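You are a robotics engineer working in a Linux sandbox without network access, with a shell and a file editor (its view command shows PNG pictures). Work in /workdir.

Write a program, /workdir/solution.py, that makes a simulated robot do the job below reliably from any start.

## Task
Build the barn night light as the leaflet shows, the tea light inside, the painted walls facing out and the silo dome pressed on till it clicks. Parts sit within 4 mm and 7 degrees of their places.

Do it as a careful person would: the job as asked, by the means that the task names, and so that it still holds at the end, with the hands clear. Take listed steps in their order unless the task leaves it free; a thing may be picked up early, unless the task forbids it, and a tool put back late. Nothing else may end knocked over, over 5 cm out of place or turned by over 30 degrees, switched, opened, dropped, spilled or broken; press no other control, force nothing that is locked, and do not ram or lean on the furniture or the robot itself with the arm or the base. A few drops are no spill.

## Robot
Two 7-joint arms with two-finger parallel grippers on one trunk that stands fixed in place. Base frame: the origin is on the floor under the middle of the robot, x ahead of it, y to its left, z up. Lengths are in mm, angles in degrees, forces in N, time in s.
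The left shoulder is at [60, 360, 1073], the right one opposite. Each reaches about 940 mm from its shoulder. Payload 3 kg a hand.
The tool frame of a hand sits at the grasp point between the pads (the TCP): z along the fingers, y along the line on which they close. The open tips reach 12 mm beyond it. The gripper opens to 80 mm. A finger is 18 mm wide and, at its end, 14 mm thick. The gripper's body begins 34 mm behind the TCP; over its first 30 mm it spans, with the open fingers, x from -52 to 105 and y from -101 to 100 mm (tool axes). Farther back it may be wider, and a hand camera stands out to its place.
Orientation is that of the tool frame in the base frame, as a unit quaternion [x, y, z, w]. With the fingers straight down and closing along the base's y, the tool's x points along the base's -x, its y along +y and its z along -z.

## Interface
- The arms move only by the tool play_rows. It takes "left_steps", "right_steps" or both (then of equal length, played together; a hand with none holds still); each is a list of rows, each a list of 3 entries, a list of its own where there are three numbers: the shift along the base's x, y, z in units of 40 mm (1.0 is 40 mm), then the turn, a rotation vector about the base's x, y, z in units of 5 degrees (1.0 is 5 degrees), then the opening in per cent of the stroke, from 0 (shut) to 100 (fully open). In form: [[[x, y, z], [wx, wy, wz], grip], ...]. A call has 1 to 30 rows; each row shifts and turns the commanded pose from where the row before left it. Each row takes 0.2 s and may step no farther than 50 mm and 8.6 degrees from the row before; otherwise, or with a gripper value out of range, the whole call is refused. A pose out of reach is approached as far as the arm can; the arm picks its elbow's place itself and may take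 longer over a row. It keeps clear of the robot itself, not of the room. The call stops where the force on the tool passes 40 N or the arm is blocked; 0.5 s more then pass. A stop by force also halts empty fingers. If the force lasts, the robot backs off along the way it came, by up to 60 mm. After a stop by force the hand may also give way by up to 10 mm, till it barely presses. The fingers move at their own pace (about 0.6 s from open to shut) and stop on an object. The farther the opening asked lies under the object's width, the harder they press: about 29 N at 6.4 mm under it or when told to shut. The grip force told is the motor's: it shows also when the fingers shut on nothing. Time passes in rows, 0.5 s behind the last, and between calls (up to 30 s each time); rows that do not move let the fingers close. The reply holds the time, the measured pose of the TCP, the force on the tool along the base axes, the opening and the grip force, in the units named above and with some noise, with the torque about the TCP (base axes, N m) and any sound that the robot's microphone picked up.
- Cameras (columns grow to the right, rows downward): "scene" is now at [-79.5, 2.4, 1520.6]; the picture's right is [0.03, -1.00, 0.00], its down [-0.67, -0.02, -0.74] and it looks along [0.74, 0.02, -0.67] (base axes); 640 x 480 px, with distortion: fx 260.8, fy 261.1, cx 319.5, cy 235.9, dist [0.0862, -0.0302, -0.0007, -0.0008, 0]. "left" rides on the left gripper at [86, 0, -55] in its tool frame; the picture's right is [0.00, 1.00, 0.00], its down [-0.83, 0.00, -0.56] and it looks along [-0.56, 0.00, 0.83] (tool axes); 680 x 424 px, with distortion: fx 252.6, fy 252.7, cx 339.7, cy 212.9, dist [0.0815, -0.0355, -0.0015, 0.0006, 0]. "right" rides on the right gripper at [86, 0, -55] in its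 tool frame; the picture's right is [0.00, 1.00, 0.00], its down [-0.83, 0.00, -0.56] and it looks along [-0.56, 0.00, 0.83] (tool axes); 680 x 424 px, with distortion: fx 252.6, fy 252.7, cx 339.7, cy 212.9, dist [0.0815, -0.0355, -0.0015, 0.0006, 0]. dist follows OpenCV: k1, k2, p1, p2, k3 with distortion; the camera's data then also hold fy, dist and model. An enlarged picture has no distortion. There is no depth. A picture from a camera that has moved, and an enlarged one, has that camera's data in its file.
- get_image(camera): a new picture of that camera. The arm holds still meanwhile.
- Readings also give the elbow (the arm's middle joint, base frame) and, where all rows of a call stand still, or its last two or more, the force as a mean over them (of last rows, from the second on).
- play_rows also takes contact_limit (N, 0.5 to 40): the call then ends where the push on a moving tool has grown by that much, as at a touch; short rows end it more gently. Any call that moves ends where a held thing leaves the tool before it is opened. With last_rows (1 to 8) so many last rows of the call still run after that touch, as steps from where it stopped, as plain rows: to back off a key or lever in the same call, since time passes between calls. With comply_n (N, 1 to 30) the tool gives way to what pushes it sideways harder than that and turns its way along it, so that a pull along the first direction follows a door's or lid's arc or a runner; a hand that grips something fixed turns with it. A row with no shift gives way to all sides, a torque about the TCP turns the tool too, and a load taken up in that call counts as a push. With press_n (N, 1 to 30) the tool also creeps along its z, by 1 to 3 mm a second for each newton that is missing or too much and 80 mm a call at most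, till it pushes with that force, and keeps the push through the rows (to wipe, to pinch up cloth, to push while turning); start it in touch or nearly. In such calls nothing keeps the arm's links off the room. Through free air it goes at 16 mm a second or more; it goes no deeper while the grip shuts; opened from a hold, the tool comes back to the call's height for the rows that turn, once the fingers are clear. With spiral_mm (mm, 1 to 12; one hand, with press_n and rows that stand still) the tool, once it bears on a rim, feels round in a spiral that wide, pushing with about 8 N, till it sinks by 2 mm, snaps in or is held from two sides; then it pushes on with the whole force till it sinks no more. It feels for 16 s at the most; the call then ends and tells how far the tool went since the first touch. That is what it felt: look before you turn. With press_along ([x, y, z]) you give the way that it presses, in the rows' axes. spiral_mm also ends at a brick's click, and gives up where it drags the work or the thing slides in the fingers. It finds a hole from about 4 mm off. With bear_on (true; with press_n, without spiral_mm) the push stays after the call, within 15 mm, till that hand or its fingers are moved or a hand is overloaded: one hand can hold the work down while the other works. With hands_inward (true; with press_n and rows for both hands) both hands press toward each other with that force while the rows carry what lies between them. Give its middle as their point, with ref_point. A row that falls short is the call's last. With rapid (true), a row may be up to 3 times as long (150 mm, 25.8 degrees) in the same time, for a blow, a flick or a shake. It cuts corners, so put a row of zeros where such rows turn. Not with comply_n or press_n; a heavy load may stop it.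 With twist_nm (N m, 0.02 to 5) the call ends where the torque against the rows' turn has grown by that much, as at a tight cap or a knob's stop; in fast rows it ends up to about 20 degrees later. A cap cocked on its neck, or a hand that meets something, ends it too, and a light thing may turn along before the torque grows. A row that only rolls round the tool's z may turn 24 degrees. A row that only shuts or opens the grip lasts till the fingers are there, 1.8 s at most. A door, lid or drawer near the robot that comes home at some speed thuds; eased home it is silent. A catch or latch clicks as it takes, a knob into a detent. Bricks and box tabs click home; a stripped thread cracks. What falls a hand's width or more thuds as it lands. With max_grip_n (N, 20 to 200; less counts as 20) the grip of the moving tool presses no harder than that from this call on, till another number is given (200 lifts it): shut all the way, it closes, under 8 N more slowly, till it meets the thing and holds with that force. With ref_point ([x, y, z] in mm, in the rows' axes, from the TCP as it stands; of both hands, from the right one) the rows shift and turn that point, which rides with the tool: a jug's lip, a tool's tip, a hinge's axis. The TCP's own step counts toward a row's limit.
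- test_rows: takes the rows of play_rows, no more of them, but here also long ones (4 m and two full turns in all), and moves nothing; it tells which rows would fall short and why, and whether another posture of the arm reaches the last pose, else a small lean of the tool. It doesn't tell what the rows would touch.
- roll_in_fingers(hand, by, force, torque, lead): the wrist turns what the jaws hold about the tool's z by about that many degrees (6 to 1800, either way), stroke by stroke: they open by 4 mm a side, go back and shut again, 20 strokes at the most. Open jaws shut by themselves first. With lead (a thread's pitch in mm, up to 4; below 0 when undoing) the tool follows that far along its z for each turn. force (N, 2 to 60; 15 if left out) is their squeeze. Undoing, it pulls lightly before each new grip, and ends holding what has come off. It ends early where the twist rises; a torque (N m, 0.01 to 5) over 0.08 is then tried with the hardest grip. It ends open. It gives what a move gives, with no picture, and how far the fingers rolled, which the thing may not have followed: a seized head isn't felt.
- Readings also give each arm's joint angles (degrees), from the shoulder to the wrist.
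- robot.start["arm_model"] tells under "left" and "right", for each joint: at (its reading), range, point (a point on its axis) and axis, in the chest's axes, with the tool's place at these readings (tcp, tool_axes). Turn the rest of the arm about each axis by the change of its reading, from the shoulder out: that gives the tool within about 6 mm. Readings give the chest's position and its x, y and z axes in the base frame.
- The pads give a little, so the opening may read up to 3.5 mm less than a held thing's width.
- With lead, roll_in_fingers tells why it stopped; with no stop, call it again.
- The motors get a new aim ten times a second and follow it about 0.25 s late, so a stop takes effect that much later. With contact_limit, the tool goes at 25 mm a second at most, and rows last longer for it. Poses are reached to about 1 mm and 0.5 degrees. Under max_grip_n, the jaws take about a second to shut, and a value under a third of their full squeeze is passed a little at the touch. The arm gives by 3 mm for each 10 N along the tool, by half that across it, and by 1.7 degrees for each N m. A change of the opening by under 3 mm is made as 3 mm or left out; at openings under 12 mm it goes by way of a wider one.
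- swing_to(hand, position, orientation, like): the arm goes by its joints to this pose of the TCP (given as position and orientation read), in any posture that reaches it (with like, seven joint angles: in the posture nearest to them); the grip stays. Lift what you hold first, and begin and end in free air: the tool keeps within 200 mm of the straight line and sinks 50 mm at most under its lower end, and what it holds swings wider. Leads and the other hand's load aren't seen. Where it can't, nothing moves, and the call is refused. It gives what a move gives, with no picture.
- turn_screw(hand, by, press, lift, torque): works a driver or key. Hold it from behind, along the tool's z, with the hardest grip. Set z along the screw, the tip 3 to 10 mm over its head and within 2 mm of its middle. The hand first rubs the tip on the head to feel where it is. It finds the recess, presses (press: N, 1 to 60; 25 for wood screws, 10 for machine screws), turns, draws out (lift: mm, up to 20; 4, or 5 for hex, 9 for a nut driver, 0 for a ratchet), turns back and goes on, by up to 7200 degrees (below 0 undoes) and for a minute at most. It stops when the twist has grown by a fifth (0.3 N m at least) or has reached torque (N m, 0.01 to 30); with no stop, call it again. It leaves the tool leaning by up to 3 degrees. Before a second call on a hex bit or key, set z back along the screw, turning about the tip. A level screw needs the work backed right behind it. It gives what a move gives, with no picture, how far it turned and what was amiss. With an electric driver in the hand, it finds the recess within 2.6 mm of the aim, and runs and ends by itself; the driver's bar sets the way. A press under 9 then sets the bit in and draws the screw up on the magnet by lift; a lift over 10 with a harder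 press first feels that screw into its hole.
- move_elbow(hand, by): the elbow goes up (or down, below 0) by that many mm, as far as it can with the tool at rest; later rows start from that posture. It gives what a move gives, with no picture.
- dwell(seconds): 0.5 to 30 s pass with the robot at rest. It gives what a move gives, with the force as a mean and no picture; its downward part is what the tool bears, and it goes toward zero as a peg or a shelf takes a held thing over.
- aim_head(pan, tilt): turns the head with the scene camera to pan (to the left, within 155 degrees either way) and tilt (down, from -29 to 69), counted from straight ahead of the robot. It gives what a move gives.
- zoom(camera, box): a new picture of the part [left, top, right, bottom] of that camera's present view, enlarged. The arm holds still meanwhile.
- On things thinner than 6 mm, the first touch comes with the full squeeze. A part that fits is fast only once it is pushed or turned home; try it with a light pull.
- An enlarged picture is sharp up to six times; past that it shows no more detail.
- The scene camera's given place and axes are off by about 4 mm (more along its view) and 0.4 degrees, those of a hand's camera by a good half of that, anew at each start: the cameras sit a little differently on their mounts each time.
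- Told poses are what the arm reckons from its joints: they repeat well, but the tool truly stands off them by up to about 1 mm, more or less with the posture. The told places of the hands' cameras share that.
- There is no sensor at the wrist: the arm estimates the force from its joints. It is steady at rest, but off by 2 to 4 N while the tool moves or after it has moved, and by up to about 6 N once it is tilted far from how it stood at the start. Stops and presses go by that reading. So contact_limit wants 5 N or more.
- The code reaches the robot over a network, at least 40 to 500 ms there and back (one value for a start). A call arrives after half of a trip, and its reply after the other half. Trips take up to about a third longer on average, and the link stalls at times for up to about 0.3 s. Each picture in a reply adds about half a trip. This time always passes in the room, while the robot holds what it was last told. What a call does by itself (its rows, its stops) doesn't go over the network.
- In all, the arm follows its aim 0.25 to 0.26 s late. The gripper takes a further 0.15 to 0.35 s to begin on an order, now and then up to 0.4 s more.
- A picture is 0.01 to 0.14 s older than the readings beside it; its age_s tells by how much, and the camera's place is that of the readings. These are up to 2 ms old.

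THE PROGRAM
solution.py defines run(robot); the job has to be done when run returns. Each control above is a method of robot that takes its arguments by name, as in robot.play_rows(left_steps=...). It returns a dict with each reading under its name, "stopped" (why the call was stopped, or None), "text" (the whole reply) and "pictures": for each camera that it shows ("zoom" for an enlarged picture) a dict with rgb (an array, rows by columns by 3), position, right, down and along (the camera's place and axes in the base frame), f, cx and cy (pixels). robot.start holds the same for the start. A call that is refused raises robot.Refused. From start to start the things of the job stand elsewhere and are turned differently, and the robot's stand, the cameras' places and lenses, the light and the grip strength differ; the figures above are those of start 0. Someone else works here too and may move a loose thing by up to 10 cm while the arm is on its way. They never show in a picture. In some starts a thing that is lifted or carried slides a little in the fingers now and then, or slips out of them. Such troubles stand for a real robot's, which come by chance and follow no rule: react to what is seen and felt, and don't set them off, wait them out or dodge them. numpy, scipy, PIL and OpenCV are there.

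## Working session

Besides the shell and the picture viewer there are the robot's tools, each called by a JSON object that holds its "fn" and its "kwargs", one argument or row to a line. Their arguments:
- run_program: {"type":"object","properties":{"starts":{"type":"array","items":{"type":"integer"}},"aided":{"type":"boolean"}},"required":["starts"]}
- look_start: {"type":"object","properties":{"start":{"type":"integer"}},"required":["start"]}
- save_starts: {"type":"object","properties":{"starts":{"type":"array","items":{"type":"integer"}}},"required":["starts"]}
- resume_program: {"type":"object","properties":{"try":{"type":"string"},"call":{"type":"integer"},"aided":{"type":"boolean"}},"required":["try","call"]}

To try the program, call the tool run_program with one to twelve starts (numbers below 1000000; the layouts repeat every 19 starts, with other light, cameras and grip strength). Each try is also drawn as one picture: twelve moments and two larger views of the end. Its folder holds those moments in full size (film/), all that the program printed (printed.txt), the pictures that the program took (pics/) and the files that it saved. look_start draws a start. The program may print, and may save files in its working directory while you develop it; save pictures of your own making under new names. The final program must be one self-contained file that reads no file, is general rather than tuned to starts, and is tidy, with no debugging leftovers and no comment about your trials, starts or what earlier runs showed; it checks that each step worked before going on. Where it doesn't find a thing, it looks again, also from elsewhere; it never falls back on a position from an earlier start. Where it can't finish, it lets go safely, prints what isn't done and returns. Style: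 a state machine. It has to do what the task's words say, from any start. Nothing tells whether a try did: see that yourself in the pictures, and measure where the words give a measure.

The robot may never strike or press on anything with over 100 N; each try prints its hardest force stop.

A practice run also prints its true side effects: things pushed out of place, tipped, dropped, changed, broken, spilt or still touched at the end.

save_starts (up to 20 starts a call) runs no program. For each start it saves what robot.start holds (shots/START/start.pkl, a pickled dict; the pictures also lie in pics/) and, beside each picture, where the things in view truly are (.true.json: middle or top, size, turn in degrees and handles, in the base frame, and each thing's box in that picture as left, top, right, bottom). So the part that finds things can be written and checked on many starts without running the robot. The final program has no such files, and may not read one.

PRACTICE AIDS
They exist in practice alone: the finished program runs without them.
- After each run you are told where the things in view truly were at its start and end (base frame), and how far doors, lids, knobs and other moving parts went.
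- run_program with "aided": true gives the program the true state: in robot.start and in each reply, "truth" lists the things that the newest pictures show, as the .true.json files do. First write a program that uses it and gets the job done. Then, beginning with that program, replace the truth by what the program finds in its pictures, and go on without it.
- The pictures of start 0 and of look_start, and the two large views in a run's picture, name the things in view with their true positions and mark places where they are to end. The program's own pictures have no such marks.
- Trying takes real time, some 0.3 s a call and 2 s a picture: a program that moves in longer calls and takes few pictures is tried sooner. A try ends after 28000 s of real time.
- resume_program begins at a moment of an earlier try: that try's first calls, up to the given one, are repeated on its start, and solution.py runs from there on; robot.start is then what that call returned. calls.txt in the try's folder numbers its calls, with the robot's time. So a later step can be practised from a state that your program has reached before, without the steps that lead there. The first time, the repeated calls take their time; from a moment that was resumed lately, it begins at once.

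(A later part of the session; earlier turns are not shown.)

```bash
cd /workdir && cat src/1_kit.py
```

```text
"""Builds the barn night light as its leaflet shows.

The things are known as models made of convex solids. Their poses come from
fitting the models' edges to the pictures; the same models serve to choose
grasps that are in reach and touch nothing else. The job itself is the state
machine `Job` at the end of this file.

Units are mm, degrees and N. A pose is a 4 x 4 matrix. Seen from its front, a
thing's own x runs to the right, its y to the back and its z up.
"""
import itertools
from dataclasses import dataclass, replace

import cv2
import numpy as np
from scipy.ndimage import gaussian_filter1d, maximum_filter
from scipy.optimize import least_squares
from scipy.spatial import ConvexHull
from scipy.spatial.transform import Rotation

# ---------------------------------------------------------------------- poses

UP = np.array([0.0, 0.0, 1.0])


def norm(v):
    return np.linalg.norm(v, axis=-1)


def unit(v):
    return v / np.maximum(norm(v), 1e-9)[..., None]


def wrap(degrees):
    return (degrees + 180) % 360 - 180


def angle(a, b):
    return np.degrees(np.arccos(np.clip(a @ b, -1, 1)))


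def grid(*axes):
    return np.stack(np.meshgrid(*axes), -1).reshape(-1, len(axes)).astype(float)


def shift(x=0.0, y=0.0, z=0.0):
    pose = np.eye(4)
    pose[:3, 3] = x, y, z
    return pose


def turn(x=0.0, y=0.0, z=0.0):
    """The pose that turns by this rotation vector."""
    pose = np.eye(4)
    pose[:3, :3] = cv2.Rodrigues(np.radians([x, y, z]))[0]
    return pose


def motion(six):
    return shift(*six[:3]) @ turn(*six[3:])


def six_of(pose):
    """The shift and the rotation vector of a pose."""
    return np.r_[pose[:3, 3], Rotation.from_matrix(pose[:3, :3]).as_rotvec(degrees=True)]


def inv(pose):
    return np.linalg.inv(pose)


def apply(pose, points):
    return np.asarray(points, float) @ pose[:3, :3].T + pose[:3, 3]


def yaw_of(pose):
    return np.degrees(np.arctan2(pose[1, 0], pose[0, 0]))


# --------------------------------------------------------------------- shapes

OAK, BIRCH, HOLE = (185, 130, 72), (210, 175, 122), (70, 42, 22)
RED, WHITE, SLATE = (170, 40, 35), (235, 230, 218), (76, 77, 81)
GREEN, YELLOW, BROWN = (45, 115, 60), (240, 180, 40), (80, 45, 25)
PINK, BLACK, STEEL = (215, 55, 115), (40, 38, 36), (200, 198, 190)


class Shape:
    """A union of convex solids, each given as (corners, colour)."""

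    def __init__(self, *solids):
        planes, edges, owners = [], [], []
        for corners, _ in solids:
            hull = ConvexHull(corners)
            planes.append(np.unique(hull.equations.round(5), axis=0))
            edges.append(np.vstack(self._edge_samples(hull)))
            owners += [len(planes) - 1] * len(edges[-1])
        self.planes = np.vstack(planes)
        counts = [len(p) for p in planes]
        self.first_plane = np.cumsum([0] + counts[:-1])
        self.solid_of_plane = np.repeat(np.arange(len(solids)), counts)
        self.colours = np.array([colour for _, colour in solids], float)
        edges = np.vstack(edges)
        inward = [unit(edges[:, 5 - k] - edges[:, k] * (edges[:, 2] * edges[:, 3]).sum(1)[:, None]) for k in (2, 3)]
        beyond = [edges[:, 0] + 0.3 * way - 0.02 * edges[:, k] for way, k in zip(inward, (2, 3))]
        own = self.colours[owners]
        seam = [((self.outside(points) < 0) & (own[:, None] == self.colours).all(2)).any(1) for points in beyond]
        edges = edges[~(seam[0] | seam[1])]
        self.points, self.tangents, self.normals = edges[:, 0], edges[:, 1], edges[:, 2:]
        self.sharp = (self.normals[:, 0] * self.normals[:, 1]).sum(1) < 0.85
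        self.corners = np.vstack([corners for corners, _ in solids])
        self.middle = (self.corners.min(0) + self.corners.max(0)) / 2
        self.half_size = np.ptp(self.corners, axis=0) / 2
        self.radius = norm(self.corners - self.middle).max()

    @staticmethod
    def _edge_samples(hull):
        """Points 2 mm apart on the edges, each with its tangent and both face normals."""
        samples, normals = [], hull.equations[:, :3]
        for face, neighbours in enumerate(hull.neighbors):
            for k, other in enumerate(neighbours):
                if other > face and normals[face] @ normals[other] < 0.99999:
                    a, b = hull.points[np.delete(hull.simplices[face], k)]
                    count = max(1, round(norm(b - a) / 2))
                    sample = np.tile([a, unit(b - a), normals[face], normals[other]], (count, 1, 1))
                    sample[:, 0] += np.outer((np.arange(count) + 0.5) / count, b - a)
                    samples.append(sample)
        return samples

    def cast(self, eye, rays):
        """Where rays first meet the shape: distance (inf for a miss), colour, normal."""
        slope = rays @ self.planes[:, :3].T + 1e-12
        reach = -(self.planes[:, :3] @ eye + self.planes[:, 3]) / slope
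        entering = np.where(slope < 0, reach, -np.inf)
        near = np.maximum.reduceat(entering, self.first_plane, axis=1)
        far = np.minimum.reduceat(np.where(slope > 0, reach, np.inf), self.first_plane, axis=1)
        near[(near > far) | (near < 0)] = np.inf
        solid = near.argmin(1)
        plane = np.where(self.solid_of_plane == solid[:, None], entering, -np.inf).argmax(1)
        return near.min(1), self.colours[solid], self.planes[plane, :3]

    def outside(self, points):
        """How far each of the points lies outside each solid, at least."""
        return np.maximum.reduceat(points @ self.planes[:, :3].T + self.planes[:, 3], self.first_plane, axis=1)

    def distance(self, points):
        return self.outside(points).min()


def box(xs, ys, zs, colour):
    """A block; a single number stands for plus and minus that much."""
    spans = [(-s, s) if np.isscalar(s) else s for s in (xs, ys, zs)]
    return np.array(list(itertools.product(*spans)), float), colour


def plate(outline, colour, ys=(-4, 4)):
    return np.array([(x, y, z) for x, z in outline for y in ys], float), colour


def paint(outline, colour, coat=1):
    """Paint on a plate's front."""
    return plate(outline, colour, (-4 - 0.05 * coat, -3.9))


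def mirrored(*half):
    return [(side * x, z) for x, z in half for side in (-1, 1)]


def oblong(x, z, half_width, half_height):
    return [(x + i * half_width, z + k * half_height) for i in (-1, 1) for k in (-1, 1)]


def circle(x, z, radius, count=32, start=0):
    angles = np.radians(start + np.arange(count) * 360 / count)
    return list(zip(x + radius * np.cos(angles), z + radius * np.sin(angles)))


def lathe(profile, colour, x=0, y=0, count=32):
    return np.array([(*xy, z) for r, z in profile for xy in circle(x, y, r, count)]), colour


def peg(half_width, root, tip):
    """A tab with its lead-in."""
    shank = box(half_width, 4, (root, tip + 1.5 * np.sign(root - tip)), BIRCH)[0]
    return np.vstack([shank, box(half_width - 1.5, 2.5, (tip,), BIRCH)[0]]), BIRCH


def slot(x, y, half_x, half_y):
    return box((x - half_x, x + half_x), (y - half_y, y + half_y), (-0.1, 0.03), HOLE)


def window(x, z):
    return [paint(oblong(x, z, 7, 7), WHITE, 2), plate(oblong(x, z, 4.5, 4.5), HOLE, (-4.15, 4.05))]


TAB = 9.0
BOARD_SIZE = np.array([160.0, 88.0, 22.0])      # half width, half depth, height
RACK_SIZE = np.array([125.0, 130.0, 18.0])
DOWEL = np.array([78.0, 32.0, 100.0])           # its top
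BARN = (-35, 22)

BOARD = Shape(
    box(*BOARD_SIZE[:2], (-BOARD_SIZE[2], 0), OAK),
    lathe([(5, 0), (5, DOWEL[2] - 1.5), (3.5, DOWEL[2])], BIRCH, *DOWEL[:2], count=16),
    slot(-35, 66, 30.2, 4.2), slot(-35, -22, 30.2, 4.2), slot(-79, 22, 4.2, 24.2),
    slot(9, 22, 4.2, 24.2), slot(-128, 58, 9.2, 4.2), slot(134, 58, 9.2, 4.2),
    slot(-125, -12, 6.2, 4.2), slot(128, -14, 6.2, 4.2),
    slot(-115, -66, 19.2, 4.2), slot(75, -66, 19.2, 4.2))
RACK = Shape(
    box(*RACK_SIZE[:2], (-RACK_SIZE[2], 0), BIRCH), slot(0, -100, 5.6, 4.6),
    *[slot(side * x, y, half, 4.6) for side in (-1, 1) for x, y, half in
      [(64, 105.5, 30.6), (64, 35, 24.6), (100, -35, 9.6), (32, -35, 6.6), (82, -100, 19.6)]])
GABLE_OUTLINE = mirrored((48, 0), (48, 55), (32, 84), (0, 98))
GABLE = Shape(
    plate(GABLE_OUTLINE, BIRCH), peg(30, 0, -TAB), paint(GABLE_OUTLINE, RED), *window(0, 68.3),
    paint(oblong(0, 44, 22, 1.5), WHITE, 2),
    *[paint(oblong(x, 22.7, 1.5, 22.7), WHITE, 2) for x in (-20.5, 20.5)])
WALL_OUTLINE = mirrored((37.5, 0), (39.5, 4), (39.5, 54))
WALL = Shape(plate(WALL_OUTLINE, BIRCH), peg(24, 0, -TAB), paint(WALL_OUTLINE, RED),
             *window(-18, 32), *window(18, 32))
PINE = Shape(
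    peg(9, 0, -TAB), box(12, 4, (0, 4), BROWN), box(5, 4, (4, 14), BROWN),
    plate(mirrored((20, 14), (9.5, 34)), GREEN), plate(mirrored((16, 34), (6.5, 53)), GREEN),
    plate(mirrored((12, 53), (1.2, 75)), GREEN))
SUNFLOWER = Shape(
    peg(6, 0, -TAB), plate(mirrored((9, 0), (3, 8)), GREEN), box(2.5, 4, (8, 30), GREEN),
    *[plate(circle(0, 42, 15.5, 4, start), YELLOW) for start in (0, 30, 60)],
    plate(circle(0, 42, 6.5, 16), BROWN, (-4.05, 4.05)))
HEART = Shape(
    peg(5, 0, -TAB), box(8, 4, (0, 3), BIRCH), box(2.5, 3.95, (3, 11), BIRCH),
    *[plate([(side * x, z) for x, z in [(0, 7), (10.5, 17.4), (12.3, 20.4), (12.8, 23.2),
                                        (11.8, 26.7), (8.6, 29.1), (4.5, 29.2), (1.4, 27), (0, 24)]],
            PINK) for side in (-1, 1)])
FENCE = Shape(
    peg(19, 0, -TAB), box(28, 4, (0, 6), WHITE), box(28, 4, (20, 26), WHITE),
    *[plate(oblong(x, 16, 4, 16) + [(x, 37)], WHITE) for x in (-22.5, -7.5, 7.5, 22.5)])
ROOF = Shape(
    box(11, 54, (50, 65), SLATE), peg(5, 65, 65 + TAB),
    *[plate([(side * x, z) for x, z in pitch], SLATE, (-54, 54)) for side in (-1, 1) for pitch in
      ([(52.5, 0), (57.7, 0), (35.5, 39.6), (32.5, 36)], [(32.5, 36), (35.5, 39.6), (0, 55), (0, 50)])])
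CUPOLA = Shape(
    box(17, 17, (24, 28), SLATE), box(14, 14, (0, 24), WHITE), box(5.2, 4.2, (-0.03, 28.03), BLACK),
    *[box(8, 14.1, (z - 1, z + 1), SLATE) for z in (8, 12, 16)])
TEA_LIGHT = Shape(lathe([(17.9, 0), (17.9, 17)], WHITE),
                  lathe([(2.7, 17), (4.5, 23), (0.8, 35)], YELLOW, count=16))
WHITE_RING, RED_RING = (Shape(lathe([(22, 0), (23, 1), (23, 29), (22, 30)], colour),
                              lathe([(5.5, -0.03), (5.5, 30.03)], np.multiply(colour, 0.4), count=16))
                        for colour in (WHITE, RED))
DOME = Shape(lathe([(24.5, 0)] + [(24.5 * np.cos(a), 11 + 17.1 * np.sin(a))
                                for a in np.radians([0, 15, 30, 45, 60, 75, 88])], SLATE),
             lathe([(5.2, -0.03), (5.2, 10)], np.multiply(SLATE, 0.3), count=16))
RINGS = (WHITE_RING, RED_RING)
ROUND = (TEA_LIGHT, *RINGS, DOME)
PLATES = (GABLE, WALL, HEART, SUNFLOWER, PINE, FENCE)

PALM = Shape(
    plate(mirrored((22, -34), (31, -42), (31, -104)), WHITE, (-101, 101)),
    box((-52, -31), 17, (-80, -42), WHITE), plate([(31, -92), (31, -76), (75, -58), (75, -75)], BLACK, (-13, 13)),
    box((73, 105), 13, (-82, -47), BLACK), lathe([(48, -104), (48, -260)], WHITE, count=8))
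FINGER = Shape(
    plate(mirrored((9, -5.5), (9, 9), (6, 12)), BLACK, (0, 8.5)),
    plate(mirrored((9, -5.5), (9, 9), (6, 12)), STEEL, (8.5, 14)),
    (np.array([(x, y, z) for x in (-10, 10) for y, z in
               [(8, -5.5), (14, -5.5), (26, -25), (26, -36), (10, -36)]], float), STEEL))


class Thing:
    """A shape with a pose, which is kept relative to what carries it."""

    def __init__(self, name, shape, carrier=None, local=None):
        self.name, self.shape, self.carrier, self.local = name, shape, carrier, local
        self.astray = False         # it may lie any way up and on anything
        self.last_pose = shift(700, 0, 0)

    @property
    def known(self):
        return self.local is not None and (self.carrier is None or self.carrier.known)

    @property
    def pose(self):
        return self.carrier.pose @ self.local if self.carrier else self.local

    @pose.setter
    def pose(self, pose):
        self.local = inv(self.carrier.pose) @ pose if self.carrier else pose

    def hand_to(self, carrier):
        pose = self.pose
        self.carrier = carrier
        self.pose = pose

    def lose(self):
        if self.known:
            self.last_pose = self.pose
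        self.carrier = self.local = None

    def root(self):
        return self.carrier.root() if self.carrier else self

    def rides_on(self, other):
        return self is other or (self.carrier is not None and self.carrier.rides_on(other))

    def corners(self):
        return apply(self.pose, self.shape.corners)

    def middle(self):
        return apply(self.pose, self.shape.middle)

    def edges_from(self, eye):
        """The points and tangents of the edges that are turned toward the eye."""
        shape, pose = self.shape, self.pose
        facing = ((apply(inv(pose), eye) - shape.points)[:, None] * shape.normals).sum(2) > 0
        drawn = np.where(shape.sharp, facing.any(1), facing[:, 0] != facing[:, 1])
        return apply(pose, shape.points[drawn]), shape.tangents[drawn] @ pose[:3, :3].T


def gap(a, b, enough=15.0):
    """The room between two things, known up to `enough`; below zero they overlap."""
    room = enough
    if norm(a.middle() - b.middle()) < a.shape.radius + b.shape.radius + enough:
        for one, other in (a, b), (b, a):
            points = apply(inv(other.pose) @ one.pose, one.shape.points)
            near = (abs(points - other.shape.middle) < other.shape.half_size + enough).all(1)
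            if near.any():
                room = min(room, other.shape.distance(points[near]))
    return room
```

```bash
cd /workdir && cat src/3_arm.py
```

```text
# --------------------------------------------------------------------- moving

DOWN = turn(y=180)          # the tool with its fingers straight down
PAD_MIDDLE = 3.5            # ahead of the TCP
PAD = np.array([point for point in grid(range(-8, 9), [0], range(-5, 12)) if abs(point).sum() < 18])
FAST, STEADY, SLOW, CREEP = 32.0, 12.0, 2.5, 0.45      # mm a row
SOFT_GRIP, FULL_GRIP = 20, 200      # N at most; the tea light's thin shell takes only the first


class Trouble(Exception):
    """Something did not go as planned; the job looks afresh and goes on."""


def lean_of(pose):
    """The rotation vector that tips a tool from straight down to this pose."""
    axis = np.cross(-UP, pose[:3, 2])
    return unit(axis) * np.degrees(np.arctan2(norm(axis), -pose[2, 2]))


def twist_of(pose):
    return yaw_of(turn(*-lean_of(pose)) @ pose @ DOWN)


def raised(pose, by):
    return shift(z=by) @ pose


def backed(tool, by):
    """The tool drawn back as steeply as its pads can slide along what is between them."""
    return shift(*by * unit(UP - tool[2, 1] * tool[:3, 1])) @ tool


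def make_hand(pose, opening):
    palm = Thing("hand", PALM, None, pose)
    return [palm] + [Thing("finger", FINGER, palm, turn(z=side) @ shift(y=opening / 2)) for side in (0, 180)]


class Arm:
    """One arm with its hand and its camera."""

    def __init__(self, robot, side):
        start = robot.start
        self.robot, self.side, self.sign = robot, side, 1 if side == "left" else -1
        self.shoulder = np.add(start["chest position"], start["arm_model"][side]["point"][0])
        self.hand = make_hand(DOWN, 0)
        self.palm = self.hand[0]
        self.clicked = self.laden = False
        self.aim = DOWN         # the pose last asked for, from which the next rows count
        self.read(start)
        self.grip = min(self.opening, 80.0)
        self.told_mount = inv(self.pose) @ camera_of(start["pictures"][side])
        self.mount = self.told_mount
        self.rest = shift(430, 520 * self.sign, 1050) @ DOWN

    @property
    def pose(self):
        return self.palm.pose

    def read(self, reply):
        pose = shift(*reply[f"{self.side}_position"])
        pose[:3, :3] = Rotation.from_quat(reply[f"{self.side}_orientation"]).as_matrix()
        self.palm.pose = pose
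        lag = six_of(inv(self.aim) @ pose)
        followed = not reply.get("stopped") and norm(lag[:3]) < 1.6 and norm(lag[3:]) < 0.7
        self.aim = self.aim @ motion(lag / 4) if followed else pose
        self.opening, self.joints = reply[f"{self.side}_opening"], reply[f"{self.side}_joint angles"]
        for finger, model in zip(self.hand[1:], make_hand(pose, self.opening)[1:]):
            finger.local = model.local
        self.force = reply[f"{self.side}_wrist_force"]
        self.clicked |= any(sound in str(reply.get("heard")) for sound in ("snap", "click"))

    def holds(self, width):
        return self.laden and -4.5 < self.opening - width < 1.5

    def posture(self, pose):
        """With the elbow up at this pose: the reach to spare, the wrist's bend and roll, the forearm's swivel."""
        upper_arm, lower_arm, elbow_kink = 326.6, 392.8, np.radians(12.1)
        along = pose[:3, 2]
        to_flange = pose[:3, 3] - 207 * along - self.shoulder
        forearm = unit(to_flange)
        for _ in range(3):
            crank = unit((forearm @ along) * along - forearm)
            to_wrist = to_flange + 88 * crank
            length = norm(to_wrist)
            cosine = (length ** 2 + lower_arm ** 2 - upper_arm ** 2) / (2 * length * lower_arm)
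            rise = np.arcsin(to_wrist[2] / length) - np.arccos(min(cosine, 1)) - elbow_kink
            forearm = np.append(np.cos(rise) * unit(to_wrist[:2]), np.sin(rise))
        bent, down = (unit(way - (way @ forearm) * forearm) for way in (along, -UP))
        roll = self.sign * np.degrees(np.arctan2(pose[:3, 1] @ crank, pose[:3, 0] @ crank))
        return upper_arm + lower_arm - length, angle(forearm, along), wrap(roll + 45) - 45, angle(bent, down)

    def strain(self, pose):
        """How near a pose is to the arm's limits: 0 if it is easy, inf if it is beyond them."""
        spare, bend, roll, swivel = self.posture(pose)
        margins = np.array([spare - 4, bend - 14, 156 - abs(roll + 45), 130 - swivel])
        if margins.min() < 0:
            return np.inf
        return 3 * (np.maximum(1 - margins / 22, 0) ** 2).sum()

    def effort(self, tool):
        """The strain of working at this pose and of coming to it from above."""
        above = raised(tool, 1000 - tool[2, 3]) if tool[2, 3] < 900 else tool
        return max(self.strain(tool), self.strain(above) / 2) + abs(self.posture(tool)[2]) / 150

    def line(self, start, goal, step=FAST):
        """One pose a row from start to goal, turning the way that the wrist can."""
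        roll = self.sign * (self.posture(goal)[2] - self.posture(start)[2])
        twist = wrap(twist_of(goal) - twist_of(start) - roll) + roll
        way, tipping = goal[:3, 3] - start[:3, 3], lean_of(goal) - lean_of(start)
        count = int(np.ceil(max(norm(way) / step, np.hypot(twist, norm(tipping)) / 7, 1)))
        paces = np.r_[0.25, 0.6, np.ones(count - 1), 0.6, 0.25] if step > SLOW else np.ones(count)
        return [shift(*start[:3, 3] + t * way) @ turn(*lean_of(start) + t * tipping)
                @ turn(z=twist_of(start) + t * twist) @ DOWN for t in np.cumsum(paces) / paces.sum()]

    def move(self, *legs, opening=None, touch=None):
        """Goes through the legs, each (pose, mm a row). True if a touch of that force ended it."""
        poses = [self.aim]
        for goal, step in legs:
            poses += self.line(poses[-1], goal, step)
        if opening is not None:
            self.grip = opening
        places = np.round([pose[:3, 3] for pose in poses], 1)       # the robot counts in tenths of a mm
        rows = [[(way / 40).tolist(), (six_of(b @ inv(a))[3:] / 5).tolist(), self.grip / 0.8]
                for way, a, b in zip(np.diff(places, axis=0), poses, poses[1:])]
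        limit = {"contact_limit": touch} if touch else {}
        for first in range(0, len(rows), 30):
            reply = self.robot.play_rows(**{f"{self.side}_steps": rows[first:first + 30]}, **limit)
            self.aim, width = poses[min(first + 30, len(rows))], self.opening
            self.read(reply)
            if reply["stopped"]:
                if touch and "force" in reply["stopped"]:
                    return True
                self.laden &= "left the tool" not in reply["stopped"]
                raise Trouble(reply["stopped"])
            if self.laden and self.opening < width - 5:
                raise Trouble(f"the {self.side} hand is losing its hold")
        return False

    def push(self, force):
        """Pushes down till something clicks or the force is reached, and eases off again."""
        depth = 0
        while not self.clicked and self.force[2] < force and depth < 24:
            self.move((raised(self.aim, -2), CREEP))
            depth += 2
        self.move((raised(self.aim, max(depth - 2, 0)), SLOW / 2))

    def wipe(self, way):
        """Goes that way while pressing down lightly."""
        count = int(norm(way) / 7) + 1
        rows = [[(way / count / 40).tolist(), [0, 0, 0], self.grip / 0.8]] * count
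        self.read(self.robot.play_rows(**{f"{self.side}_steps": rows}, press_n=8, press_along=[0, 0, -1]))

    def set_grip(self, opening, force=FULL_GRIP):
        self.grip, self.laden = opening, not opening
        rows = [[[0, 0, 0], [0, 0, 0], opening / 0.8]] * 2
        self.read(self.robot.play_rows(**{f"{self.side}_steps": rows}, max_grip_n=force))

    def shut_on(self, part):
        self.set_grip(0, SOFT_GRIP if part.shape is TEA_LIGHT else FULL_GRIP)

    def raise_elbow(self):
        if abs(self.joints[2]) > 25:
            self.read(self.robot.move_elbow(hand=self.side, by=300))

    def swing_to_rest(self):
        self.read(self.robot.swing_to(hand=self.side, position=self.rest[:3, 3].tolist(),
                                      orientation=[0, 1, 0, 0], like=[-23, -10, 0, 135, 0, 55, -23]))


# --------------------------------------------------------------- the leaflet


@dataclass
class Grasp:
    pose: np.ndarray        # the tool in the part's frame
    width: float
    cost: float
    margin: float = 12.0

    @property
    def opening(self):
        return min(self.width + self.margin, 80)


def grasps(width, heights, ways=(0, 180), leans=(0, 6, 13, 20, 28, 36), at=(0, 0), cost=0):
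    """Grasps with the pads' middle at one of the heights, of which the first is best.

    Way 0 closes along the part's y; the tool leans about the line on which it closes.
    """
    return [Grasp(shift(*at, height) @ turn(z=way) @ turn(y=lean) @ DOWN @ shift(z=-PAD_MIDDLE),
                  width, cost + abs(lean) / 20 + rank / 2)
            for rank, height in enumerate(heights) for way in ways
            for lean in sorted({side * lean for lean in leans for side in (-1, 1)})]


ANY_TURN = tuple(range(0, 360, 15))
GRASPS = {
    TEA_LIGHT: grasps(36, (14.5, 16), (0,)),
    GABLE: grasps(8, (80,), leans=(0, 10, 20)) + grasps(8, (91, 94, 97), leans=(0,), cost=9),
    WALL: grasps(8, (45, 48.5), leans=(0,)),
    ROOF: grasps(22, (61, 62.5), (90, -90), (0, 10, 20, 28, 36, 44, 52, 60)),
    CUPOLA: grasps(34, (21.5,), (0, 90, 180, -90)),
    HEART: grasps(8, (20, 24)),
    WHITE_RING: grasps(46, (26,), (0,), (0, 10, 20)),
    RED_RING: grasps(46, (26,), (0,), (0, 10, 20)),
    DOME: grasps(49, (11.5, 13), (0,)),
    SUNFLOWER: grasps(8, (42,)),
    PINE: grasps(8, (60, 68)),
    FENCE: grasps(56, (23, 28), (90, -90)) + grasps(8, (28,)),
}
HAULING_GRASPS = {
    **GRASPS,
    BOARD: grasps(10, (78, 88), ANY_TURN, (0, 15, 28, 40, 50), DOWEL[:2]),
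    ROOF: [replace(grasp, margin=26) for end in (-52, -40, 40, 52) for skew in range(-24, 25, 12) for grasp in
           grasps(22, (63,), (skew - 90, skew + 90), range(30, 63, 4), (0, end), abs(end) / 9 + abs(skew) / 3)],
}


def pinches(ways, *spots):
    """Poses of the tool all round the lines that run these ways through each of the spots (x, z) and its mirror."""
    return [shift(x, 0, z) @ across @ grasp.pose for x, z in sorted(set(mirrored(*spots))) for across in ways
            for grasp in grasps(0, (0,), leans=range(0, 181, 15))]


WIDTH, THICKNESS, HEIGHT = [turn(z=90)], [turn()], [turn(x=90)]
ASLANT, DIAMETER = [turn(y=by) @ turn(z=90) for by in (-45, 45)], [turn(z=by) for by in range(0, 180, 15)]
PINCHES = {     # ways to take up a part that has fallen, and to hold it between two handovers
    GABLE: pinches(WIDTH, (0, -10.5)) + pinches(THICKNESS, (0, 80), (35, 13), (35, 48), (0, 5)),
    WALL: (pinches(WIDTH, (0, -10.5)) + pinches(HEIGHT, (0, 22.5), (14, 22.5), (35, 27))
           + pinches(THICKNESS, (0, 45), (30, 10), (31, 46), (0, 2))),
    HEART: (pinches(WIDTH, (0, 23), (0, 0)) + pinches(HEIGHT, (0, 10)) + pinches(ASLANT, (0, 19))
            + pinches(THICKNESS, (0, 22), (0, -3))),
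    SUNFLOWER: (pinches(WIDTH, (0, 42), (0, 0)) + pinches(HEIGHT, (0, 24)) + pinches(ASLANT, (0, 42))
                + pinches(THICKNESS, (0, 44), (0, -1))),
    PINE: pinches(WIDTH, (0, 1), (0, 14), (0, 34), (0, 53)) + pinches(THICKNESS, (0, 62), (6, 22), (0, -1)),
    FENCE: (pinches(WIDTH, (0, 3), (0, 23), (0, -10.5)) + pinches(HEIGHT, (7.5, 14))
            + pinches(THICKNESS, (0, 28), (21, 24), (19, 3), (0, -1))),
    CUPOLA: pinches(WIDTH + THICKNESS, (0, 9), (0, 26)) + pinches(HEIGHT, (0, 14)),
    ROOF: pinches(WIDTH, (0, 61)),
    **{shape: pinches(DIAMETER, (0, height)) for shape, height in zip(ROUND, (8, 10, 10, 5))},
}


def pinch(shape, pose):
    """The grasp that shutting the fingers at this pose gives. It costs the more, the less the pads get hold of."""
    eyes = apply(pose, [(0, -1e4, 0), (0, 1e4, 0)])
    depths = np.array([shape.cast(eye, unit(apply(pose, PAD) - eye))[0] for eye in eyes])
    nearest = depths.min(1)
    area = (depths < nearest[:, None] + 2.5).all(0).sum()
    if area < 10:
        return Grasp(pose, 0, np.inf)
    return Grasp(pose @ shift(y=(nearest[0] - nearest[1]) / 2), 2e4 - nearest.sum(), 100 / area, 8)


@dataclass(eq=False)
class Step:
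    """A part and where it goes."""
    part: Thing
    base: Thing             # None for the table
    seat: np.ndarray        # on the base
    entries: tuple = (TAB,)     # heights over the seat at which the part enters something tight
    short: float = 0.0      # the hand has no room to take it lower than this
    tip: float = 0.0        # it is tipped by this much about its x on the way in
    choices: list = None    # of grasps
    clicks: bool = False

    def __post_init__(self):
        self.origin = Thing("origin", self.part.shape, self.part.carrier, self.part.local)
        self.choices = self.choices or GRASPS[self.part.shape]
        self.turns = ANY_TURN if self.part.shape in ROUND else (0,)

    @property
    def haunts(self):
        """The snug places into which the part may drop."""
        places = self.origin, Thing("seat", self.part.shape, self.base, self.seat)
        return [place for place in places if place.known]

    @property
    def undone(self):
        """The step that puts a plate back into the rack."""
        step = Step(self.part, self.origin.carrier, self.origin.local)
        step.origin = self.origin
        return step

    @property
    def goal(self):
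        return self.base.pose @ self.seat if self.base else self.seat

    @property
    def release(self):
        """The part's pose where the hand lets go of it."""
        return self.goal @ shift(z=(self.short - TAB) / 2) @ turn(x=self.tip) @ shift(z=(self.short + TAB) / 2)

    def misfit(self, pose):
        """How far the part is from that pose: aside, above, and in degrees."""
        off = inv(pose) @ self.part.pose
        askew = angle(off[:3, 2], UP) if self.part.shape in ROUND else norm(six_of(off)[3:])
        return norm(off[:2, 3]), off[2, 3], askew

    def sits_in(self, place):
        """Whether the part is in that place but for a press."""
        aside, above, askew = self.misfit(place.pose)
        return aside < 2.5 and abs(above) < 8 and askew < 7


def leaflet(board, rack):
    """The kit's parts in the order in which they go on."""
    def racked(name, shape, x, y):
        return Thing(name, shape, rack, shift(x, y))

    def on_dowel(name, shape, height):
        over = DOWEL[2] - height
        return Step(Thing(name, shape), board, shift(*DOWEL[:2], height), (over,), max(over - 60.5, 0),
                    clicks=shape is DOME)

    roof, cupola = Thing("roof", ROOF), Thing("cupola", CUPOLA)
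    between_gables = (62, 58, 54, TAB)
    return [
        Step(Thing("tea light", TEA_LIGHT), board, shift(*BARN, -4.3), (4.3,), short=0.7),
        Step(racked("front gable", GABLE, 64, 105.5), board, shift(-35, -22)),
        Step(racked("back gable", GABLE, -64, 105.5), board, shift(-35, 66) @ turn(z=180)),
        Step(racked("left wall", WALL, -64, 35), board, shift(-79, 22) @ turn(z=-90), between_gables),
        Step(racked("right wall", WALL, 64, 35), board, shift(9, 22) @ turn(z=90), between_gables,
             short=5.0, tip=-3.0, choices=grasps(8, (55,), leans=(0,))),
        Step(roof, board, shift(*BARN, 48), (10, 6)),
        Step(cupola, roof, shift(z=65)),
        Step(racked("heart", HEART, 0, -100), cupola, shift(z=28)),
        on_dowel("lower white ring", WHITE_RING, 0),
        on_dowel("red ring", RED_RING, 30),
        on_dowel("upper white ring", WHITE_RING, 60),
        on_dowel("dome", DOME, 90),
        Step(racked("left sunflower", SUNFLOWER, -32, -35), board, shift(-125, -12)),
        Step(racked("right sunflower", SUNFLOWER, 32, -35), board, shift(128, -14)),
        Step(racked("right pine", PINE, 100, -35), board, shift(134, 58)),
        Step(racked("left pine", PINE, -100, -35), board, shift(-128, 58)),
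        Step(racked("left fence", FENCE, 82, -100), board, shift(-115, -66)),
        Step(racked("right fence", FENCE, -82, -100), board, shift(75, -66)),
    ]
```

```bash
cd /workdir && sed -n 1,360p src/4_bench.py
```

```text
# ------------------------------------------------------ the bench and its plan

TABLE_HEIGHT = 740.0
UPRIGHT_REACH = 786.0       # from the shoulder, with the fingers straight down and some to spare
LOOK_HEIGHT = 60.0          # of the hand over a grasp when it looks
EDGE_ROOM = 150.0           # from the table's edge; a plate that falls may tumble this far
MEETING = (700, 0, 1085)    # where the hands pass a part
PICTURE = np.array([680, 424])


def flat(pose):
    return np.array([*pose[:2, 3], yaw_of(pose)])


def spots(places, points):
    """Where points (k, 2) of a thing lie when it stands at places (..., x y yaw)."""
    turned = np.exp(1j * np.radians(places[..., None, 2])) * (np.array(points) @ (1, 1j))
    return places[..., None, :2] + np.stack([turned.real, turned.imag], -1)


def footprint(size):
    return oblong(0, 0, *size[:2])


def outside(places, size, points):
    """How far the nearest of the points (..., k, 2) lies outside a slab at these places."""
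    local = ((points - places[..., None, :2]) @ (1, 1j)) * np.exp(-1j * np.radians(places[..., None, 2]))
    over = np.stack([abs(local.real), abs(local.imag)], -1) - size[:2]
    return (norm(np.maximum(over, 0)) + np.minimum(over.max(-1), 0)).min(-1)


def between(boards, racks):
    return np.minimum(outside(boards, BOARD_SIZE, spots(racks, footprint(RACK_SIZE))),
                      outside(racks, RACK_SIZE, spots(boards, footprint(BOARD_SIZE))))


def cheapest(plans, count=None):
    return sorted((plan for plan in plans if plan and plan.cost < np.inf), key=lambda plan: plan.cost)[:count]


def girth(thing):
    return norm(thing.corners()[:, :2] - thing.middle()[:2]).max()


def levelled(thing):
    """The thing's pose without the slight errors in tilt and height that a fit leaves in what rests flat."""
    upright = max(np.vstack([thing.pose[:3, :3].T, -thing.pose[:3, :3].T]), key=lambda axis: axis[2])
    tilt = np.degrees(np.cross(upright, UP)) * (angle(upright, UP) < 2.5)
    pose = shift(*thing.middle()) @ turn(*tilt) @ shift(*-thing.middle()) @ thing.pose
    lowest = apply(pose, thing.shape.corners)[:, 2].min()
    rise = min((TABLE_HEIGHT + level - lowest for level in (0, RACK_SIZE[2], BOARD_SIZE[2])), key=abs)
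    return raised(pose, rise * (abs(rise) < 2))


@dataclass
class Plan:
    """A grasp that suits both ends of a move."""
    arm: Arm
    grasp: Grasp
    cost: float
    first: int = 0          # how far a round part counts as turned where it is taken,
    last: int = 0           # and how far it is turned in its place
    then: "Plan" = None     # how the other hand takes the part over

    @property
    def hold(self):
        return turn(z=self.first) @ self.grasp.pose


@dataclass
class Haul:
    """A slide of the board, the rack or the roof over the table, by itself or by something that stands in it."""
    base: Thing
    handles: list
    way: np.ndarray         # x, y and yaw along it

    @property
    def size(self):
        return self.base.shape.half_size

    @property
    def goal(self):
        return shift(*self.way[-1, :2], self.base.pose[2, 3]) @ turn(z=self.way[-1, 2])


class Bench:
    """What is known of the table and its things, and the ways to look at and reach them."""

    def __init__(self, robot):
        self.robot = robot
        self.arms = self.left, self.right = Arm(robot, "left"), Arm(robot, "right")
        self.board, self.rack = Thing("board", BOARD), Thing("rack", RACK)
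        self.steps = leaflet(self.board, self.rack)
        self.things = [self.board, self.rack] + [step.part for step in self.steps]
        self.colour = np.zeros(3)
        self.scene_error = np.eye(4)
        self.front_edge = self.overview = self.rack_home = None
        self.calibrated = False
        self.ignored = []           # things thought away while planning

    def known(self):
        return [thing for thing in self.things if thing.known and thing not in self.ignored]

    def loose(self):
        return [thing for thing in self.known()[2:] if thing.carrier is None]

    def missing(self):
        return sorted((thing for thing in self.things if thing.local is None), key=lambda t: -t.shape.radius)

    def top(self):
        return max([thing.corners()[:, 2].max() for thing in self.known()] + [TABLE_HEIGHT + 120])

    # Getting about.

    def travel(self, arm, goal, opening=None):
        """Up, across above everything, and down to the goal."""
        carried = [t for t in arm.hand + self.known() if t.rides_on(arm.palm)]
        points = apply(inv(arm.pose), np.vstack([t.corners() for t in carried]))
        hang = max(-(points @ pose[2, :3]).min() for pose in [arm.pose] + arm.line(arm.pose, goal))
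        track = np.linspace(arm.pose[:2, 3], goal[:2, 3], 20)
        tops = [t.corners()[:, 2].max() for t in self.known()
                if t not in carried and norm(track - t.middle()[:2]).min() < 150 + girth(t)]
        level = max(max(tops + [TABLE_HEIGHT + 75]) + 28 + hang, min(arm.pose[2, 3], goal[2, 3]))
        up, over = (raised(pose, max(level - pose[2, 3], 0)) for pose in (arm.pose, goal))
        if up[2, 3] > arm.pose[2, 3] + 3:
            arm.move((up, FAST))
        arm.raise_elbow()
        arm.move((over, FAST), opening=opening)
        if over[2, 3] > goal[2, 3] + 1:
            arm.move((goal, 2 * STEADY))

    def stays_clear(self, things, way, room):
        """Whether the things, shifted this way, keep that room from all others, or as much as they have now."""
        for thing in things:
            stages = [Thing(thing.name, thing.shape, None, shift(*way * k / 8) @ thing.pose) for k in range(9)]
            for other in self.known():
                gaps = [room] if other in things else [gap(stage, other) for stage in stages]
                if min(gaps) < min(gaps[0] - 1, room):
                    return False
        return True

    def draw_in(self, arm, part):
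        """Lifts a plate that is near the table's edge away from it."""
        inward = EDGE_ROOM - self.on_table(arm.pose[:2, 3])
        if inward > 25 and part.shape in PLATES:
            arm.move((raised(arm.pose, 20), FAST))
            for way in grid([inward], [0], (60, 100, 140)):
                if arm.strain(shift(*way) @ arm.pose) < 1 and self.stays_clear(arm.hand + [part], way, 15):
                    arm.move((shift(*way) @ arm.pose, FAST))
                    break

    def rest(self, but=None):
        """Takes the arms out of the way and out of the scene camera's view."""
        for arm in self.arms:
            if arm is not but and norm(arm.pose[:3, 3] - arm.rest[:3, 3]) > 20:
                if self.board.known:
                    self.travel(arm, arm.rest)
                arm.swing_to_rest()

    # Looking.

    def view(self, picture, camera):
        hands = [piece for arm in self.arms for piece in make_hand(arm.pose, arm.opening)]
        return View(picture, camera, self.things + hands, TABLE_HEIGHT, self.colour)

    def look(self, arm, points=None):
        """A picture from the hand, enlarged on the points if there are any."""
        low, high = np.zeros(2), PICTURE
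        if points is not None:
            local = apply(inv(arm.pose @ arm.mount), points)
            pixels = PICTURE / 2 + 260 * local[:, :2] / np.maximum(local[:, 2:], 1)
            size = PICTURE * np.clip(((np.ptp(pixels, axis=0) + 50) / PICTURE).max(), 0.3, 1)
            low = np.clip((pixels.min(0) + pixels.max(0) - size) / 2, 0, PICTURE - size)
            high = low + size
        picture = self.robot.zoom(camera=arm.side, box=[int(v) for v in (*low, *high)])["pictures"]["zoom"]
        arm.palm.pose = camera_of(picture) @ inv(arm.told_mount)
        return self.view(picture, arm.pose @ arm.mount)

    @staticmethod
    def aimed(arm, target, bearing, height):
        """The pose with this bearing and height from which the camera looks at the target, or near it."""
        camera = shift(z=height) @ bearing @ arm.mount
        seen = camera[:3, 3] + camera[:3, 2] * (target[2] - camera[2, 3]) / camera[2, 2]
        pose = shift(*(target - seen)[:2], height) @ bearing
        while arm.posture(pose)[0] < 30:
            pose[:2, 3] += 5 * unit(arm.shoulder[:2] - pose[:2, 3])
        return pose

    def viewpoints(self, arm, thing):
        """Poses of the hand for looking at the thing, those that show most of it first."""
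        def merit(pose):
            blank = {"rgb": np.zeros((*PICTURE[::-1], 3)), "f": 500, "cx": PICTURE[0] / 2, "cy": PICTURE[1] / 2}
            view = View(blank, pose @ arm.mount, self.things, TABLE_HEIGHT, self.colour)
            contrast = np.minimum(norm(view.edges([thing])[2]) - 30, 40).clip(0).sum()
            return contrast / (150 + abs(arm.posture(pose)[2] - arm.posture(arm.pose)[2]))

        poses = [self.aimed(arm, thing.middle(), turn(z=side) @ DOWN, self.top() + 45) for side in range(-150, 180, 30)]
        return sorted((pose for pose in poses if arm.strain(pose) < 1), key=merit, reverse=True)

    def survey(self):
        """Finds the table and all that stands on it with the scene camera."""
        self.rest()
        self.robot.aim_head(pan=2, tilt=42)
        picture = self.robot.zoom(camera="scene", box=[160, 120, 480, 360])["pictures"]["zoom"]
        view = self.overview = self.view(picture, self.scene_error @ camera_of(picture))
        if self.front_edge is None:
            self.find_table(view)
        for thing in self.known():
            if not (thing.carrier or thing.astray or self.settle(view, thing, 6, 0)):
                thing.lose()
        for thing in self.missing():
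            if not thing.astray:
                self.search(view, thing)

    def sweep(self, thing):
        """Looks for the thing with the hands' cameras, from where it last was outward. True if it is found."""
        last = apply(thing.last_pose, thing.shape.middle)[:2]
        for site in [last] + sorted(grid((620, 800), range(-500, 600, 200)), key=lambda site: norm(site - last)):
            if self.locate(thing, site) and (norm(thing.middle()[:2] - site) < 50
                                             or self.locate(thing, thing.middle()[:2])):
                return True
        return False

    def locate(self, thing, site):
        """Looks at the site from three sides for the thing, however it lies."""
        arm, site, views = self.left if site[1] > -60 else self.right, np.append(site, TABLE_HEIGHT + 15), []
        self.rest(but=arm)
        for side in (50, -60, -140):
            pose = self.aimed(arm, site, turn(z=side * arm.sign) @ turn(y=12) @ DOWN, 990)
            if arm.strain(pose) < 1:
                self.travel(arm, pose, 80)
                views.append(self.look(arm, site + max(85, thing.shape.radius) * grid((-1, 1), (-1, 1), [0])))
        if not views:
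            return thing.known
        thing.lose()
        if thing.shape in (BOARD, RACK):
            views[0].balance()
            self.search(views[0], thing)
            return thing.known
        for other in self.known():
            if other.carrier is self.rack:      # a knock may have left it leaning in its slot
                refine(views, other, (0, 0.3, 0, 5, 0, 0), 8, 0.6)
            elif other.shape in (BOARD, RACK):
                refine(views, other, (2, 2, 0, 0, 0, 0.5), 3, 0.6)
        thing.astray = True
        step = next(step for step in self.steps if step.part is thing)
        likely = [thing.last_pose] + [place.pose for place in step.haunts]
        found = best_fit(views, thing, likely + tumbles(views, thing, site, self.on_table), rounds=6)
        thing.local = levelled(thing) if found else None
        for place in step.haunts * found:
            if step.sits_in(place):
                thing.hand_to(place.carrier)
                thing.astray = False
        return found

    def find_table(self, view):
        xs, ys = np.arange(400, 1000, 2.0), np.arange(-400, 400, 10.0)
        pixels = view.project(np.stack(np.meshgrid(xs, ys, TABLE_HEIGHT), -1)[:, :, 0])
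        colours = view.sample(view.rgb, pixels)
        top = colours[:, xs > 580].reshape(-1, 3).astype(float)
        self.colour[:] = np.median(top, 0)
        for _ in range(5):
            self.colour[:] = top[np.argsort(norm(top - self.colour))[:len(top) // 2]].mean(0)
        bare = (norm(unit(colours) - unit(self.colour)) < 0.06) & (norm(colours) > 0.75 * norm(self.colour))
        begins = xs[(gaussian_filter1d(bare * 1.0, 2, axis=1) > 0.5).argmax(1)]
        self.front_edge = least_squares(lambda line: np.polyval(line, ys) - begins,
                                        [0, np.median(begins)], loss="cauchy", f_scale=3).x

    def on_table(self, points):
        """How far behind the table's front edge the points (..., 2) lie."""
        return points[..., 0] - np.polyval(self.front_edge, points[..., 1])

    @staticmethod
    def settle(view, thing, reach, rise=1.0):
        """Fits a thing that rests near where it is thought to be."""
        before = thing.pose
        slab, rise = thing.shape in (BOARD, RACK), rise * (thing.shape.radius > 60)
        spread = (reach, reach, rise, 0, 0, 0 if thing.shape in ROUND else 60 * reach / thing.shape.radius)
        if not thing.astray:
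            thing.pose = raised(before, TABLE_HEIGHT - thing.corners()[:, 2].min())
        match = fit([view], thing, spread, reach, shift(*thing.middle()))
        if thing.shape is CUPOLA and norm(view.eye - thing.middle()) < 300:     # only its louvres tell its front
            first = thing.pose
            thing.pose = first @ turn(z=90 if yaw_of(first) < -90 else -90)
            other = fit([view], thing, spread, 2, shift(*thing.middle()))
            if (other.share - 0.5) * other.count > (match.share - 0.5) * match.count + 5:
                match = other
            else:
                thing.pose = first
        found = match.good(0.42 if slab or thing.astray else 0.55)
        if not found:
            thing.pose = before
        return found

    def search(self, view, thing):
        """Looks for a thing all over a picture."""
        yaws = {BOARD: range(-150, -29, 6), RACK: range(-138, -41, 6), ROOF: range(-180, 0, 10),
                CUPOLA: range(-120, -30, 30)}.get(thing.shape, [-90])
        stances = [shift(z=TABLE_HEIGHT - thing.shape.corners[:, 2].min()) @ turn(z=yaw) for yaw in yaws]
        thing.carrier = thing.local = best = None
        best_share = 0.62
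        for thing.local in view.guesses(thing.shape, stances, 6):
            match = fit([view], thing, (10, 10, 0, 0, 0, 15 * (len(yaws) > 1)), 12)
            if match.share > best_share and match.count > 50 and all(
                    gap(thing, other) > -3 for other in self.known() if not other.rides_on(thing)):
                best, best_share = thing.pose, match.share
        thing.local = best

    def calibrate_hand(self, arm):
        """Finds how the hand's camera sits on its mount, from views of the board from all sides."""
        self.rest(but=arm)
        views = []
        for side in (-110, -55, 0, 55) if arm is self.left else (110, 55, 0, -55):
            target = apply(self.board.pose, (-50 * arm.sign, -30, 0))
            self.travel(arm, self.aimed(arm, target, turn(z=side) @ turn(y=18) @ DOWN, target[2] + 180), 80)
            view = self.look(arm)
            if any(refine([view], self.board, (doubt, doubt, 4, 0.7, 0.7, 3), 2 * doubt, 0.6) for doubt in (8, 18)):
                views.append((arm.pose, inv(view.camera) @ self.board.pose))
        if len(views) < 3:
            raise Trouble(f"the {arm.side} camera does not find the board")

        def mount_and_board(x):
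            return arm.told_mount @ motion(x[:6]), shift(*x[6:9]) @ turn(z=x[9])

        def errors(x):
            mount, board = mount_and_board(x)
            seen = [six_of(inv(board) @ tool @ mount @ shown) / (0.4, 0.4, 0.4, 0.1, 0.1, 0.06)
                    for tool, shown in views]
            level = (x[8] - TABLE_HEIGHT - BOARD_SIZE[2]) / 0.5
            return np.r_[np.ravel(seen), x[:6] / (2.5, 2.5, 2.5, 0.3, 0.3, 0.3), level]

        start = np.r_[np.zeros(6), self.board.pose[:3, 3], yaw_of(self.board.pose)]
        arm.mount, self.board.pose = mount_and_board(least_squares(errors, start, loss="soft_l1", f_scale=2).x)

    def calibrate_scene(self):
        """Shifts the scene camera so that it sees the board where the hands have found it."""
        measured = self.board.pose
        if not any(refine([self.overview], self.board, (reach, reach, 10, 0, 0, 2), reach, 0.6) for reach in (14, 36)):
            raise Trouble("the board has moved")
        self.scene_error = measured @ inv(self.board.pose)
        self.board.pose, self.front_edge, self.calibrated = measured, None, True

    # Choosing grasps.

    def crowding(self, tool, opening, part):
        """How tight it is for the hand on its way down to this pose: 0 if free, inf if it would touch."""
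        cost = 0.0
        for height in (0, 20, 50):
            hand = make_hand(backed(tool, height), opening)
            lowest = [piece.corners()[:, 2].min() - TABLE_HEIGHT for piece in hand]
            rooms = np.array([gap(piece, thing, 9) for piece in hand for thing in self.known()
                              if thing is not part or piece is hand[0]] + [lowest[0] - 3])
            if rooms.min() < 1 or min(lowest) < 1.5:
                return np.inf
            cost = max(cost, 4 * (np.maximum(1 - rooms / 9, 0) ** 2).sum())
        return cost

    def plan(self, mover, part, choices, start, goal, turns=(0,), arms=None):
        """The best grasp of `part` that takes `mover` from start to goal, either of them with any of the turns."""
        rest, hold = mover.local, inv(mover.pose) @ part.pose
```

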